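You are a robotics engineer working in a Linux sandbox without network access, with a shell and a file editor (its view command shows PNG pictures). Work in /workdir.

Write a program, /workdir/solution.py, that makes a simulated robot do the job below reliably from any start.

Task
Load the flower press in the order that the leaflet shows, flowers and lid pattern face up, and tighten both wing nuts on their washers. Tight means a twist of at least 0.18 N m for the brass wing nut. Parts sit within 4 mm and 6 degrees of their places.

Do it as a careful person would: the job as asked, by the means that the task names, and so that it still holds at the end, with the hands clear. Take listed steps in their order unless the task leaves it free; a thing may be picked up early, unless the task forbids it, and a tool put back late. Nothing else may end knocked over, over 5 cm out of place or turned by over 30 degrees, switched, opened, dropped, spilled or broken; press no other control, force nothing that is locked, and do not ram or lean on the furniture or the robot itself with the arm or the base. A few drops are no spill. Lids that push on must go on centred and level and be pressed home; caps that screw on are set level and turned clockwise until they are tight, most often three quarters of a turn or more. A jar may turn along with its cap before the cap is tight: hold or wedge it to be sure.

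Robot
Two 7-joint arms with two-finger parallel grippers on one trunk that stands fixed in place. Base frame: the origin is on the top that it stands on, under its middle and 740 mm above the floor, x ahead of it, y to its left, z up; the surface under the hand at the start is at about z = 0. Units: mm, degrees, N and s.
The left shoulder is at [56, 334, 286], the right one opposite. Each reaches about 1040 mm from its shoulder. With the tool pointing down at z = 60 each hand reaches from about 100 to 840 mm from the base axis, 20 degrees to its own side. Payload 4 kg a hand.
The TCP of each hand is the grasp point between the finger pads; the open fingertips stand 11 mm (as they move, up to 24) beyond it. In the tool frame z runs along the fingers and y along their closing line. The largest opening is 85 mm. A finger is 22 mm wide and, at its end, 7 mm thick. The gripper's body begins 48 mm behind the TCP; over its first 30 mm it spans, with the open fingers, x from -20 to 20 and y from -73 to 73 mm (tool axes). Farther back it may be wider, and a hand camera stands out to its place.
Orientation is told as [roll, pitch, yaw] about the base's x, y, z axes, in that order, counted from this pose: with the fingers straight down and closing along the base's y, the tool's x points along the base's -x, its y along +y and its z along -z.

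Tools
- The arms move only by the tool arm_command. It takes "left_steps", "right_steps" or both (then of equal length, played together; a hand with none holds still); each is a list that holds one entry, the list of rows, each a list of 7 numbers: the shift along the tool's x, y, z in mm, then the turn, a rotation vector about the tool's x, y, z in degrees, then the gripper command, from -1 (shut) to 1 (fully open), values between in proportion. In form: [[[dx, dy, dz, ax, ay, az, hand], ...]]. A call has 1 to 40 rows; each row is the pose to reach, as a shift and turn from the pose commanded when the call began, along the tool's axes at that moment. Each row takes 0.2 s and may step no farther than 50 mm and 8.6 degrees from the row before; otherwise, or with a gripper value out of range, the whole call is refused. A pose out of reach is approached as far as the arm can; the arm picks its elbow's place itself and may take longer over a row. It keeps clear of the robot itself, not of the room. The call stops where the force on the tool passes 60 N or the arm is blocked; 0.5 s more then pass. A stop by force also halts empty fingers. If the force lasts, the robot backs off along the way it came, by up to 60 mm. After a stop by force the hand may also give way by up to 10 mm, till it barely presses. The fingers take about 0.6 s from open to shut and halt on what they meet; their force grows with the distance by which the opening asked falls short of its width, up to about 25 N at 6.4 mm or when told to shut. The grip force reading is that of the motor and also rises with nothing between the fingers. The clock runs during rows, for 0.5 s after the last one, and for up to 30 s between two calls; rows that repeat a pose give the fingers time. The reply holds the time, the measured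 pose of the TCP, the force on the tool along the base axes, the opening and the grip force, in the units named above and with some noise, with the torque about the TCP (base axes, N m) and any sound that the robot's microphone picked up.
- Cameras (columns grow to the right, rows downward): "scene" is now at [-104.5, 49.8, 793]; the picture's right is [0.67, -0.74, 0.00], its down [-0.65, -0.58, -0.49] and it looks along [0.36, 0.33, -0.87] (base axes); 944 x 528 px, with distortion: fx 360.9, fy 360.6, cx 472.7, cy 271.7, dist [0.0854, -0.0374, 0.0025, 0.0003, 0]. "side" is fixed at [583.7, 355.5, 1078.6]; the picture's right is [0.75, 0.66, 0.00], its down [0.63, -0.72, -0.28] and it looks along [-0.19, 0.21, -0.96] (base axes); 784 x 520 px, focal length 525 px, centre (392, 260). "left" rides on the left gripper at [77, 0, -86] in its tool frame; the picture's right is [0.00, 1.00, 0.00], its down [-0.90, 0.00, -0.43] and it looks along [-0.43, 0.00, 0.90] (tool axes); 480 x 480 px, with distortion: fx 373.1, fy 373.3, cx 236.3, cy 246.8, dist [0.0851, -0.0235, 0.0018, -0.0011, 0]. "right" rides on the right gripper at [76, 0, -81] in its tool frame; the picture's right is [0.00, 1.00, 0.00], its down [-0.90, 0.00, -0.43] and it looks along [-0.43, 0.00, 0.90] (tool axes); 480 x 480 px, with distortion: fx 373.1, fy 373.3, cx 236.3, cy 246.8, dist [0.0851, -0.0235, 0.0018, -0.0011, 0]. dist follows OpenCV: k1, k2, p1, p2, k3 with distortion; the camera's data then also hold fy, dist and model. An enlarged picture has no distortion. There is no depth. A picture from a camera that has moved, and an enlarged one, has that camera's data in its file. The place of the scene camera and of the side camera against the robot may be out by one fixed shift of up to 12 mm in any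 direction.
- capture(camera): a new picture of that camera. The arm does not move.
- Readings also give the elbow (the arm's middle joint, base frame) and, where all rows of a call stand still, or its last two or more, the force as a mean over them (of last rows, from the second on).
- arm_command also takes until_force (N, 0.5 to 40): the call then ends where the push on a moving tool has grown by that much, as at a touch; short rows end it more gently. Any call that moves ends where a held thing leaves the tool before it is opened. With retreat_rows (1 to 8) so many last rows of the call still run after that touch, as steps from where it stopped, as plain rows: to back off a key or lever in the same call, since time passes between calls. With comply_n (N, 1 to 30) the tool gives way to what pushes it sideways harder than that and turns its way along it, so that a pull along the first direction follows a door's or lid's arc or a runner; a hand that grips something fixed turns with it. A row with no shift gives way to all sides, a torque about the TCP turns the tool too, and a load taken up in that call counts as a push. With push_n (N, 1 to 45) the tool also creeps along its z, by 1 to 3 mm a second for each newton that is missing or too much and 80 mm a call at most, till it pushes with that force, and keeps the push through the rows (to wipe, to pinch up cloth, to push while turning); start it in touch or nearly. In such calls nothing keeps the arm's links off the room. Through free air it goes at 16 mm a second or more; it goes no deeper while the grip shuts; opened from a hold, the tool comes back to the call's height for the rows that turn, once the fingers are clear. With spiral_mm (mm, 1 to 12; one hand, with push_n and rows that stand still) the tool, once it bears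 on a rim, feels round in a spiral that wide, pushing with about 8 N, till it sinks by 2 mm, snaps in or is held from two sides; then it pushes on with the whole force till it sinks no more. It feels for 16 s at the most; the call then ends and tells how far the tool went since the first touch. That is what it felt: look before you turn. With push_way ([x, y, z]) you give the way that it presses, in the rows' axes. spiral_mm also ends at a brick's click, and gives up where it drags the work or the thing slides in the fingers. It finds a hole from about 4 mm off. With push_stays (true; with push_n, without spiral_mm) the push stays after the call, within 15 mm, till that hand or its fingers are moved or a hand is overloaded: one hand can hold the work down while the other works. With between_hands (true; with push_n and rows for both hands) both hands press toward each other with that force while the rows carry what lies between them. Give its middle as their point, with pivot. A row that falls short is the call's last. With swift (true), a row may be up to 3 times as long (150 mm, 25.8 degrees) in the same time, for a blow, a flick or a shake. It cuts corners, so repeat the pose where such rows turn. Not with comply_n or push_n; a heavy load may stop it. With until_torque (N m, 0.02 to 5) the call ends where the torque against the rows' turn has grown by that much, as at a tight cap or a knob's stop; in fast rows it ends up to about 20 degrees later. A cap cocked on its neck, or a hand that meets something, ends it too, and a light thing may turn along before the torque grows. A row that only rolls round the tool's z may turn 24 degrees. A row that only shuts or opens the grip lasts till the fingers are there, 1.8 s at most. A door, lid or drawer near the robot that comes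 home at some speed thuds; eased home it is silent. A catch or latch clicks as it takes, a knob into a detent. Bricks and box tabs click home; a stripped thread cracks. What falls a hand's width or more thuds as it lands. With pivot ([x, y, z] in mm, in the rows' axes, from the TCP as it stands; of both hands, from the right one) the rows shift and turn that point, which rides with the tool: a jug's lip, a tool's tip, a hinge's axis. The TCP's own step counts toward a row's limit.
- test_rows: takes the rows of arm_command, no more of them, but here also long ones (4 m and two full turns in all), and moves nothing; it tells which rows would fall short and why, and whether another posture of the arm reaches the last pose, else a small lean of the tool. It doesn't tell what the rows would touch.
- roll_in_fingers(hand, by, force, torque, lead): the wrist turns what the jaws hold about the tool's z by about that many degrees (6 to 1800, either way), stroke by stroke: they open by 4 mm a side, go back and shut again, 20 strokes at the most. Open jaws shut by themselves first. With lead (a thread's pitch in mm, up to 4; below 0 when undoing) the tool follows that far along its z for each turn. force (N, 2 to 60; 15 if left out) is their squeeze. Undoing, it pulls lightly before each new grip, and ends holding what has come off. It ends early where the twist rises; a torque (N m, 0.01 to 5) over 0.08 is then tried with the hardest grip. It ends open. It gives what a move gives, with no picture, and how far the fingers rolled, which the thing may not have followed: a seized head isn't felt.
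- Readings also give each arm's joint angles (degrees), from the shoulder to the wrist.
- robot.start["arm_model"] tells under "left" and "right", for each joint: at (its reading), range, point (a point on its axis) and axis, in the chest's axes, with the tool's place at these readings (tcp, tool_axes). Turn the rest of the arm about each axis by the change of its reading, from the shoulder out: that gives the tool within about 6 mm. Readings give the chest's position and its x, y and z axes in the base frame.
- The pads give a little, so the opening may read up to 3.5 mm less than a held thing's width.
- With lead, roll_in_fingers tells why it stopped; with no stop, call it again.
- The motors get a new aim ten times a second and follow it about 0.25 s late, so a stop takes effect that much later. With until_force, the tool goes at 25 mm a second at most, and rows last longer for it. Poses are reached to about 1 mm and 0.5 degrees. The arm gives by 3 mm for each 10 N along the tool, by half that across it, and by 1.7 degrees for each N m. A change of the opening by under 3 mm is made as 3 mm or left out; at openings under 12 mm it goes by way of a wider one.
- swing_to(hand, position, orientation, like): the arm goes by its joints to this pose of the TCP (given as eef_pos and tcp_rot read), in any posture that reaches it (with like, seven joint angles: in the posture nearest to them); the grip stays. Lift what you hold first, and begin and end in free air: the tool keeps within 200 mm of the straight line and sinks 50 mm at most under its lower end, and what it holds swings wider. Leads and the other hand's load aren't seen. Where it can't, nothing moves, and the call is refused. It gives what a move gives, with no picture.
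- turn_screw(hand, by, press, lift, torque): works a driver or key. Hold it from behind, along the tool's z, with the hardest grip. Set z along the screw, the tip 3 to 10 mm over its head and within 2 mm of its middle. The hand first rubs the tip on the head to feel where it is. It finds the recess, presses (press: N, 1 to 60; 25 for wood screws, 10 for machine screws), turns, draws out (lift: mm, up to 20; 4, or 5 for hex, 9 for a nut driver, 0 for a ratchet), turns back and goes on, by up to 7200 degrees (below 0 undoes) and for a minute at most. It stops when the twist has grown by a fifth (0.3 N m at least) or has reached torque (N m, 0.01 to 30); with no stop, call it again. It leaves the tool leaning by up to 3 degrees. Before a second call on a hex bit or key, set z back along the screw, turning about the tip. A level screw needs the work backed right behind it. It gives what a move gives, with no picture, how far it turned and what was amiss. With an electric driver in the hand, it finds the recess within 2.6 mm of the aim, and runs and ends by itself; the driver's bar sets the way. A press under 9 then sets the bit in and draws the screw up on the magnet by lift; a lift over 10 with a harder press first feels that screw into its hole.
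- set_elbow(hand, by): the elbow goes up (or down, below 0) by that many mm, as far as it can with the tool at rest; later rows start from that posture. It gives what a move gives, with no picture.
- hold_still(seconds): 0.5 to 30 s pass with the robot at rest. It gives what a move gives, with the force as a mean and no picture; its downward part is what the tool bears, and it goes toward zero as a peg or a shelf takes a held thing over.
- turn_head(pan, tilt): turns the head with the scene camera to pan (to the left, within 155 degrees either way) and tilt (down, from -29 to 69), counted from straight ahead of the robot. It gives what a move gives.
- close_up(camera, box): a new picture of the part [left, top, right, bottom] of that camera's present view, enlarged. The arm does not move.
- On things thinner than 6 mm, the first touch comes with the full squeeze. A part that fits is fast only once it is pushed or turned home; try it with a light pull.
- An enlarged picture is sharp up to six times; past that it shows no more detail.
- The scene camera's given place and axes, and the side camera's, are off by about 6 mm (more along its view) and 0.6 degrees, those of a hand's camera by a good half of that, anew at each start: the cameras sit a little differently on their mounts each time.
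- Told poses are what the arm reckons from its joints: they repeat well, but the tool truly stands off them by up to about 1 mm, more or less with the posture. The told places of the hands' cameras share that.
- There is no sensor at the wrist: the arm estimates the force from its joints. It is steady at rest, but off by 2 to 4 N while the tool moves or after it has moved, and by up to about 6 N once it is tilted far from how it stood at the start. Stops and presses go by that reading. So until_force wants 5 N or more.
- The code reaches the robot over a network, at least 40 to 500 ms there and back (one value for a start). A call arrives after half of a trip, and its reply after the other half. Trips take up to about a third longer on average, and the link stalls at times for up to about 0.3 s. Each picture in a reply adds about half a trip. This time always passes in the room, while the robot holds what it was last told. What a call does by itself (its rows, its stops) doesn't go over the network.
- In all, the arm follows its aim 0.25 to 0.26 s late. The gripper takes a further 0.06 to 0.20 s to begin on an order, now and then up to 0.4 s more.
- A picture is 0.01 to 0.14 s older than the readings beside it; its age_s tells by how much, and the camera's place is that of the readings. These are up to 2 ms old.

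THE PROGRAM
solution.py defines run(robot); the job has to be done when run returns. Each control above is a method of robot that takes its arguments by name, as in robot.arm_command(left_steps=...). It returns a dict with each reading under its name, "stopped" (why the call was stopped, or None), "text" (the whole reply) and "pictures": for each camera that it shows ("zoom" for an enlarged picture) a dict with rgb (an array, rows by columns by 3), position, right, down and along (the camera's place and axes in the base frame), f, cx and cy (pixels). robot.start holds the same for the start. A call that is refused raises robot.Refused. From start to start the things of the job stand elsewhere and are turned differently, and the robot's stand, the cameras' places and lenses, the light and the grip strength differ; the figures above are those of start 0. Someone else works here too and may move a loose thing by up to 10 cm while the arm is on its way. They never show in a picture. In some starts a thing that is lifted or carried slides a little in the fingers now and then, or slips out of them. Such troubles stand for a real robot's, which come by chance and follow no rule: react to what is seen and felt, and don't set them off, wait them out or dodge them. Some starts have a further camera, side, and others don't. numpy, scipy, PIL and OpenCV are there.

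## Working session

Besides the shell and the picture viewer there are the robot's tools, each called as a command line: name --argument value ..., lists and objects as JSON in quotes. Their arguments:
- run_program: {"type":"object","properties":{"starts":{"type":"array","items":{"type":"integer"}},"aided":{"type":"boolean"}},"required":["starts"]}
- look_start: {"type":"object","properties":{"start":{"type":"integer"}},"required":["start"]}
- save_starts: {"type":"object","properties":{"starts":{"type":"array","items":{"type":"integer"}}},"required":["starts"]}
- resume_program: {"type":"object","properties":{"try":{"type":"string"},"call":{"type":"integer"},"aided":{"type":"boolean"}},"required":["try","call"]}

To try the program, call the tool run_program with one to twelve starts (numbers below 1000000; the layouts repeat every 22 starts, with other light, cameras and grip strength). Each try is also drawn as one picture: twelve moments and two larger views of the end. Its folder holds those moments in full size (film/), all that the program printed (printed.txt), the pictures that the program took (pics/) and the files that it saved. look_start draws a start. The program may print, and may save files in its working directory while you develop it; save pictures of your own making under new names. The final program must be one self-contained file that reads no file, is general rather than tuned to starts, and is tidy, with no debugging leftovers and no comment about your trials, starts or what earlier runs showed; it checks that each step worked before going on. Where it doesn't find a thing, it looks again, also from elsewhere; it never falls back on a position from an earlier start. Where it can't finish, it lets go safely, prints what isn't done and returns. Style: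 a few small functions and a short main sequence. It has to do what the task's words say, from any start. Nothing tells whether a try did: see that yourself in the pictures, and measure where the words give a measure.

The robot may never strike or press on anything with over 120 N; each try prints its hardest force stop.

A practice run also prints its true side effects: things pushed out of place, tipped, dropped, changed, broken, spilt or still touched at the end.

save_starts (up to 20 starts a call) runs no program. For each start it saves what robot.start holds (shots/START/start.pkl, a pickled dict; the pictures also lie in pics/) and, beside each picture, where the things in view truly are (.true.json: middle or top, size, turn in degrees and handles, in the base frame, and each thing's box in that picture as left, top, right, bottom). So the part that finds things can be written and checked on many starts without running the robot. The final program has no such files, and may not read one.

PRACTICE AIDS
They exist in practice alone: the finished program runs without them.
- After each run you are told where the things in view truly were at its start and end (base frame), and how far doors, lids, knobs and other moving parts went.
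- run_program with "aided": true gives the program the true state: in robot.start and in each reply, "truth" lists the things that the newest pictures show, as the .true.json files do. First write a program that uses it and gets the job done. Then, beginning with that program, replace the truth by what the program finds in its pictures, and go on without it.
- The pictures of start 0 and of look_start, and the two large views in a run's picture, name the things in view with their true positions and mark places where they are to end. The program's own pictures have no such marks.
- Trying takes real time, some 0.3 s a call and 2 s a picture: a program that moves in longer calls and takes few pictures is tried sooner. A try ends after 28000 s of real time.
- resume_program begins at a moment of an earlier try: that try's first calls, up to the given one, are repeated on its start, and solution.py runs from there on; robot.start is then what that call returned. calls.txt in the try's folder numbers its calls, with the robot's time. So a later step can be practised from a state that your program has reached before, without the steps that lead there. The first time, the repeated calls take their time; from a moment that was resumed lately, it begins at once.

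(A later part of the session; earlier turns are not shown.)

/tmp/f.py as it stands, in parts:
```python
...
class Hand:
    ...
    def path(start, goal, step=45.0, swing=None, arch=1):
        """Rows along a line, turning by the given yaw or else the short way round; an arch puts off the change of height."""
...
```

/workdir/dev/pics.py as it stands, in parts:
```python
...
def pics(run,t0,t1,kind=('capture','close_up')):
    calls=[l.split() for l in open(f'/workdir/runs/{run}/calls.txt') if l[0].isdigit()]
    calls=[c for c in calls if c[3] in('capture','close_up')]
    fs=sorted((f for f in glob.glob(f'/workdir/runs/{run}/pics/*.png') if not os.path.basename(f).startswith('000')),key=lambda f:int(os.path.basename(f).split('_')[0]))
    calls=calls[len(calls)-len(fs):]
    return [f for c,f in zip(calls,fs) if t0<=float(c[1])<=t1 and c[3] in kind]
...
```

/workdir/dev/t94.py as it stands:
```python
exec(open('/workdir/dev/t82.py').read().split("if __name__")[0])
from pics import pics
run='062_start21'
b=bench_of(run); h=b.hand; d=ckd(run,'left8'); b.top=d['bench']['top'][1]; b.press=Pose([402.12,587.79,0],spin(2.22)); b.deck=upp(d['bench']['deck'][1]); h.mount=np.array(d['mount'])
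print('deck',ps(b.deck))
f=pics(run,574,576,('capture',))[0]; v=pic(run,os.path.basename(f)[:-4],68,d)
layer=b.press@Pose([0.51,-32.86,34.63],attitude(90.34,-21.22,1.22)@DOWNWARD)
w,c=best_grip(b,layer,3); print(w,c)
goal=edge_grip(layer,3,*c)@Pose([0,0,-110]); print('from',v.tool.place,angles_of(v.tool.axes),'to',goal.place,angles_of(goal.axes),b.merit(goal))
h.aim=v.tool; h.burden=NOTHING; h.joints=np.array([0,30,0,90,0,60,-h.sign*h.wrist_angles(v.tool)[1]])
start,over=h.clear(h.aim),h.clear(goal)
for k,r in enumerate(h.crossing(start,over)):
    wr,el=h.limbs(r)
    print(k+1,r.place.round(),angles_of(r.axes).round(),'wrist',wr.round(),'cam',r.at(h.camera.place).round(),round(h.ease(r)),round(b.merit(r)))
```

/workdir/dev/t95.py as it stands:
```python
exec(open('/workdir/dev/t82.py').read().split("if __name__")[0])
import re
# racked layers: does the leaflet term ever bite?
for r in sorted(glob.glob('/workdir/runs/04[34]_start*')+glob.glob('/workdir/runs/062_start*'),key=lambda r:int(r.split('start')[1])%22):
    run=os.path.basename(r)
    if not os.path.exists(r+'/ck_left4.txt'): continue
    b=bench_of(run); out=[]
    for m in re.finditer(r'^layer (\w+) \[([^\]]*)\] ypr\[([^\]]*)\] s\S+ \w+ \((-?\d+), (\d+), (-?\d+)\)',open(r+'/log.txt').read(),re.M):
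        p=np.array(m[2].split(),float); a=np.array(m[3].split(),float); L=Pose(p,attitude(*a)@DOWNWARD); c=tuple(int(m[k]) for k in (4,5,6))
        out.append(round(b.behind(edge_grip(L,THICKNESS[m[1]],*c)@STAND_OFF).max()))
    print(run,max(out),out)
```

```bash
cd /workdir; grep -n "TROUBLE\|DONE\|^twist\|^nut \|DROP\|drop" runs/062_start81/log.txt | tail -48 | cut -c1-170; cat dev/pics.py; cat dev/x20.py
```

```text
346:nut [ 626.22 -618.49   52.59] ypr[154.72   0.28  -0.23] s0.96/1.00
357:DONE set on the first wing nut 1190.8
360:nut [ 684.09 -619.5    61.01] ypr[154.24   0.32  -0.41] s0.95/1.00
501:nut [ 684.26 -618.69   55.68] ypr[73.97  0.28 -0.71] s0.93/1.00
503:DONE tighten the first wing nut 1506.4
505:twist [0 0 0] 12 79
506:nut [ 595.68 -715.     19.56] ypr[ 38.73  -7.96 165.6 ] s0.83/1.00
507:nut [ 592.99 -716.4    16.71] ypr[ 31.63 -26.43 170.32] s0.61/1.00
509:TROUBLE the fingers met something beside the part 1550.7 stopped in row 6 (right hand): the force on the tool changed by as much as was asked; the commanded pose now 
510:twist [361.   0.   0.] 12 78
511:nut [ 596.24 -715.17   19.85] ypr[ 38.91  -7.07 165.76] s0.83/1.00
512:nut [ 597.33 -729.06   25.02] ypr[144.57  11.66 118.33] s0.62/1.00
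513:TROUBLE the nut does not lie as it did 1588.6 None
514:twist [361.   0.   0.] 12 77
515:nut [ 595.04 -714.41   15.32] ypr[ 35.51  -5.95 173.89] s0.79/1.00
516:TROUBLE the nut does not lie as it did 1615.2 None
517:twist [361.   0.   0.] 12 78
518:nut [ 596.36 -715.32   19.61] ypr[ 38.73  -6.8  166.71] s0.79/1.00
519:nut [ 592.85 -716.38   16.45] ypr[ 32.34 -25.55 169.28] s0.62/1.00
521:TROUBLE the fingers met something beside the part 1655.4 stopped in row 6 (right hand): the force on the tool changed by as much as was asked; the commanded pose now 
522:twist [30  0  0] 3 78
523:nut [ 590.46 -712.38    7.09] ypr[ 83.25 -34.46  66.52] s0.57/1.00
524:TROUBLE the nut is not where it was 1680.3 None
525:twist [30  0  0] 3 79
526:nut [ 590.09 -712.55    6.4 ] ypr[58.09 31.02 67.3 ] s0.89/1.00
527:nut [ 590.39 -712.49    6.79] ypr[57.83 30.89 67.24] s0.94/1.00
532:nut [ 597.72 -595.76   60.01] ypr[145.13  31.83  64.52] s0.93/1.00
533:nut [ 598.2  -594.8    59.89] ypr[145.34  32.15  64.47] s0.93/1.00
537:TROUBLE the part sits badly in the fingers 1764.3 None
546:twist [310. -12.   0.] -45 11
547:nut [ 583.96 -624.42    6.66] ypr[29.58  0.38 95.17] s0.91/1.00
548:nut [ 583.97 -624.34    6.82] ypr[29.55  0.27 95.24] s0.91/1.00
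551:TROUBLE the fingers closed on nothing 1848.5 None
560:twist [60  0  0] -5 7
561:nut [ 589.34 -627.63    7.36] ypr[65.1  -0.93 96.8 ] s0.95/0.62
563:TROUBLE the fingers met something beside the part 1905.9 stopped in row 7 (right hand): the force on the tool changed by as much as was asked; the commanded pose now 
567:twist [300 -12  -5] -14 5
568:nut [ 589.23 -627.95    6.58] ypr[65.3   0.32 95.15] s0.91/1.00
570:TROUBLE the fingers met something beside the part 1944.3 stopped in row 7 (right hand): the force on the tool changed by as much as was asked; the commanded pose now 
580:twist [0 0 0] 12 41
581:nut [ 582.44 -629.47   22.37] ypr[  52.1    -4.73 -175.23] s0.51/1.00
582:TROUBLE the nut is not where it was 2007.1 None
585:twist [344.   0.   0.] 8 20
586:nut [ 574.65 -610.92    7.37] ypr[52.5   0.44 95.48] s0.86/1.00
588:TROUBLE the fingers met something beside the part 2044.7 stopped in row 6 (right hand): the force on the tool changed by as much as was asked; the commanded pose now 
591:twist [300   0   0] -5 20
592:nut [ 574.62 -609.8     6.58] ypr[51.98  1.92 96.89] s0.83/1.00
594:TROUBLE the fingers met something beside the part 2088.1 stopped in row 6 (right hand): the force on the tool changed by as much as was asked; the commanded pose now 
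"""python dev/pics.py RUN t0 t1 [capture] -> files of pictures taken between these robot times"""
import sys,glob,os
def pics(run,t0,t1,kind=('capture','close_up')):
    calls=[l.split() for l in open(f'/workdir/runs/{run}/calls.txt') if l[0].isdigit()]
    calls=[c for c in calls if c[3] in('capture','close_up')]
    fs=sorted((f for f in glob.glob(f'/workdir/runs/{run}/pics/*.png') if not os.path.basename(f).startswith('000')),key=lambda f:int(os.path.basename(f).split('_')[0]))
    calls=calls[len(calls)-len(fs):]
    return [f for c,f in zip(calls,fs) if t0<=float(c[1])<=t1 and c[3] in kind]
if __name__=='__main__': print(' '.join(pics(sys.argv[1],float(sys.argv[2]),float(sys.argv[3]),sys.argv[4:] or ('capture','close_up'))))
import zlib
class Inj:
    """dev only: lets the held thing fall 2-10 s after a chosen grip"""
    def __init__(s,robot):
        s.r=robot; s.plan=[]; s.due=None; s.was=False; s.rng=np.random.default_rng(zlib.crc32(robot.start['pictures']['scene']['rgb'].tobytes())+SEED)
    def __getattr__(s,k): return getattr(s.r,k)
    def arm_command(s,**kw):
        key=[k for k in kw if k.endswith('_steps')][0]; rows=kw[key][0]; side=key.split('_')[0]
        holds=bool(s.bench.holds()); now=s.bench.hand.reply['time']
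        if holds and not s.was: s.due=now+s.rng.uniform(1.5,s.span) if s.plan and s.plan.pop(0) else None
        s.was=holds
        if holds and s.due and len(rows)>1 and 'until_force' not in kw and now+1+0.2*len(rows)>s.due:
            k=int(np.clip((s.due-now-1)/0.2,0,len(rows)-2)); s.due=None; g=rows[0][6]; op=min((s.bench.hand.gap+22)/42.5-1,1)
            hold=[[0]*6+[op]]*2 if k==0 else [r[:6]+[op] for r in rows[k:k+2]]
            s.r.arm_command(**{key:[rows[:k]+hold]})
            s.r.hold_still(seconds=0.5)
            rep=dict(s.r.arm_command(**{key:[[[0,0,0,0,0,0,g]]]}))
            rep['stopped']='injected: the held thing left the tool'
            log('INJECT',k,rep[side+'_eef_pos'])
            return rep
        return s.r.arm_command(**kw)
SEED=11

def run(robot):
    robot=Inj(robot)
    side = 'left' if robot.start['pictures']['scene']['along'][1] > 0 else 'right'
    bench = robot.bench = Bench(Hand(robot, side))
    steps = steps_of_job(bench)
    while steps:
        n=steps[0][0]; R=robot.rng
        robot.span=19 if 'layer' in n else 10
        robot.plan=[R.random()<.65] if 'layer' in n else [R.random()<.5] if 'washer' in n else [0]*int(R.integers(0,3))+[R.random()<.5] if 'set on' in n else []
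        if n=='tighten the second wing nut': break
        if achieve(bench, *steps[0][1:]): log('DONE', steps[0][0], bench.hand.reply['time'])
        else:
            log('FAILED', n); print('FAILED',n); break
        steps.pop(0)
        ck(bench, f'left{len(steps)}')
    bench.look_at(bench.press.place,380)
```

```bash
cd /workdir; python dev/pics.py 062_start81 1506 1740 capture; cat dev/mont.py | head -30; python - <<'EOF'
import sys; sys.path.insert(0,'/workdir/dev')
from pics import pics
from mont import mont
import cv2,numpy as np
fs=pics('062_start81',1506,1740,('capture',))
ims=[cv2.imread(f) for f in fs]
sel=[ims[i] for i in (0,1,2,3,len(ims)-4,len(ims)-2)]
cv2.imwrite('/workdir/view/a.png',np.vstack([np.hstack(sel[:3]),np.hstack(sel[3:])]))
print(len(fs))
EOF
```

```text
/workdir/runs/062_start81/pics/928_right.png /workdir/runs/062_start81/pics/930_right.png /workdir/runs/062_start81/pics/934_right.png /workdir/runs/062_start81/pics/938_right.png /workdir/runs/062_start81/pics/943_right.png /workdir/runs/062_start81/pics/947_right.png /workdir/runs/062_start81/pics/955_right.png /workdir/runs/062_start81/pics/960_right.png /workdir/runs/062_start81/pics/965_right.png /workdir/runs/062_start81/pics/969_right.png /workdir/runs/062_start81/pics/975_right.png /workdir/runs/062_start81/pics/978_right.png /workdir/runs/062_start81/pics/983_right.png /workdir/runs/062_start81/pics/989_right.png /workdir/runs/062_start81/pics/992_right.png /workdir/runs/062_start81/pics/997_right.png /workdir/runs/062_start81/pics/1001_right.png /workdir/runs/062_start81/pics/1010_right.png /workdir/runs/062_start81/pics/1013_right.png /workdir/runs/062_start81/pics/1018_right.png /workdir/runs/062_start81/pics/1024_right.png /workdir/runs/062_start81/pics/1027_right.png /workdir/runs/062_start81/pics/1032_right.png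 /workdir/runs/062_start81/pics/1036_right.png /workdir/runs/062_start81/pics/1043_right.png
import cv2,sys,numpy as np,os
def mont(files,cols,w,out,labels=None):
    ims=[]
    for i,f in enumerate(files):
        im=cv2.imread(f) if isinstance(f,str) else f
        im=cv2.resize(im,(w,int(im.shape[0]*w/im.shape[1])),interpolation=cv2.INTER_AREA if w<im.shape[1] else cv2.INTER_CUBIC)
        cv2.putText(im,labels[i] if labels else (os.path.basename(f) if isinstance(f,str) else str(i)),(4,16),0,0.5,(0,0,255),2)
        ims.append(im)
    h=max(i.shape[0] for i in ims)
    rows=(len(ims)+cols-1)//cols
    M=np.zeros((rows*h,cols*w,3),np.uint8)
    for i,im in enumerate(ims):
        M[i//cols*h:i//cols*h+im.shape[0],i%cols*w:i%cols*w+w]=im
    cv2.imwrite(out,M)
if __name__=='__main__':
    mont(sys.argv[4:],int(sys.argv[2]),int(sys.argv[3]),sys.argv[1])
25
```

View /workdir/view/a.png

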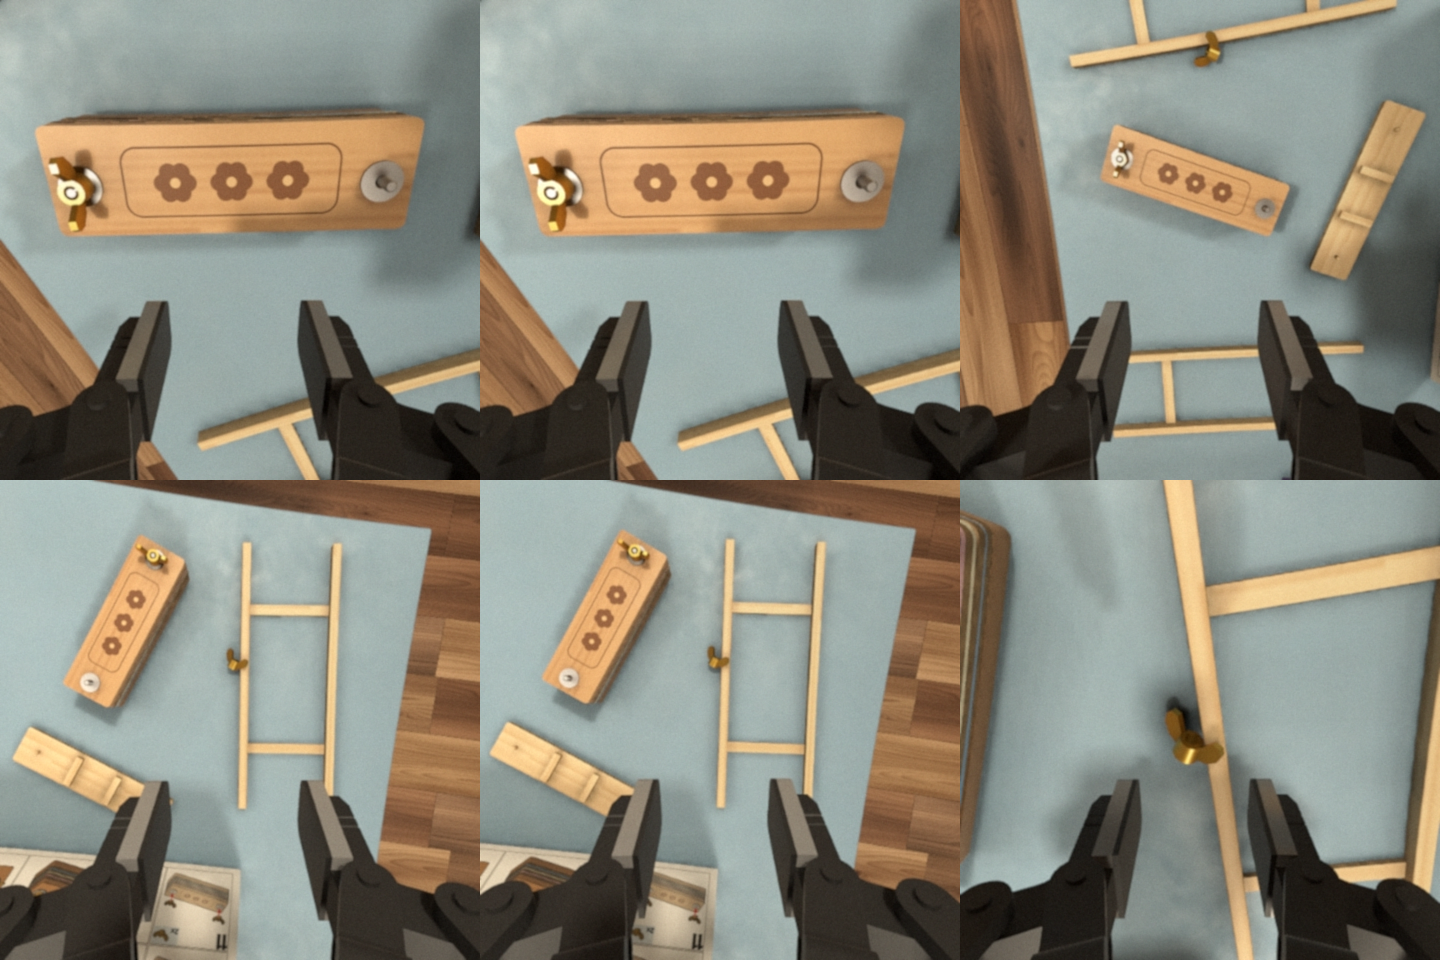

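```bash
cd /workdir; python dev/final.py && cp solution.py old/final_run063.py && cp -r src old/src_run063; md5sum solution.py; wc -l solution.py; diff old/final_run060.py solution.py; python -c "import ast;ast.parse(open('solution.py').read())"; python -m pyflakes solution.py 2>&1 | head; grep -n "open(\|log(\|say(\|save(\|ck(" solution.py | grep -v "np.log\|block(\|vstack(\|stack(\|check\|back(" ; awk 'length>135' solution.py | wc -l
```

```text
undefined set() unused {'__matmul__', '__init__', '__add__'}
unused attrs set()
1700 lines, longest 130 over 130: 0
2ba6b72d18bacfd0fbf02c6f86af90b5  solution.py
1700 solution.py
645c645
<         self.deck, self.posts = Pose([-999, 0, DECK]), {end: (9, BOLT_TOP + 2) for _, end in ENDS}
---
>         self.deck, self.posts = Pose([0, -9999, DECK]), {end: (9, BOLT_TOP + 2) for _, end in ENDS}
673a674,677
>     def behind(self, pose):
>         """How far TCP, wrist and camera lie behind the washers' block, where the leaflet stands."""
>         return -(self.deck.inverse() @ pose).at([[0, 0, 0], [0, 0, -WRIST], self.hand.camera.place])[:, 1]
> 
675,676c679,680
<         """How well a pose suits the arm and keeps wrist and camera off the leaflet, which stands behind the washers' block."""
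<         behind = -(self.deck.inverse() @ pose).at([[0, 0, 0], [0, 0, -WRIST], self.hand.camera.place])[:, 1]
---
>         """How well a pose suits the arm and keeps it off the leaflet."""
>         behind = self.behind(pose)
710c714,715
<             if abs(pose.place[2] - self.top) < 15 and (shafts > (0.4 if whole and not holed else 0.65) or self.lidded):
---
>             likely = whole and not holed or self.press and self.press.gap_to(pose) < 130
>             if abs(pose.place[2] - self.top) < 15 and (shafts > (0.35 if likely else 0.65) or self.lidded):
883c888
< OPENING = WIDTH + 14
---
> OPENING, STAND_OFF = WIDTH + 14, Pose([0, 0, -110])
905c910
<                 - 8 * cramp - 30 * bench.missed_with(grip))
---
>                 - 8 * cramp - 30 * bench.missed_with(grip) - max(bench.behind(grip @ STAND_OFF).max() - 90, 0) / 2)
1077c1082
<     hand.travel(edge_grip(last, thickness, *choice) @ Pose([0, 0, -110]))
---
>     hand.travel(edge_grip(last, thickness, *choice) @ STAND_OFF)
1122,1124c1127,1128
<     near = max(bench.bolt(-1), bench.bolt(1), key=lambda tip: -norm(view.project(tip.place) - [240, 225]))
<     tip = bolt_tip(hand, view, near, 3.0)
<     expect(tip.support > 0.6, 'the bolts have not come through the layer')
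---
>     tips = sorted((bench.bolt(-1), bench.bolt(1)), key=lambda tip: norm(view.project(tip.place) - [240, 225]))
>     expect(any(bolt_tip(hand, view, tip, 3.0).support > 0.6 for tip in tips), 'the bolts have not come through the layer')
python3.13: No module named pyflakes
1224:def note_deck(bench, view):
1249:        note_deck(bench, view)
1257:        note_deck(bench, view)
1677:        if note_deck(bench, views[-1]):
0
```

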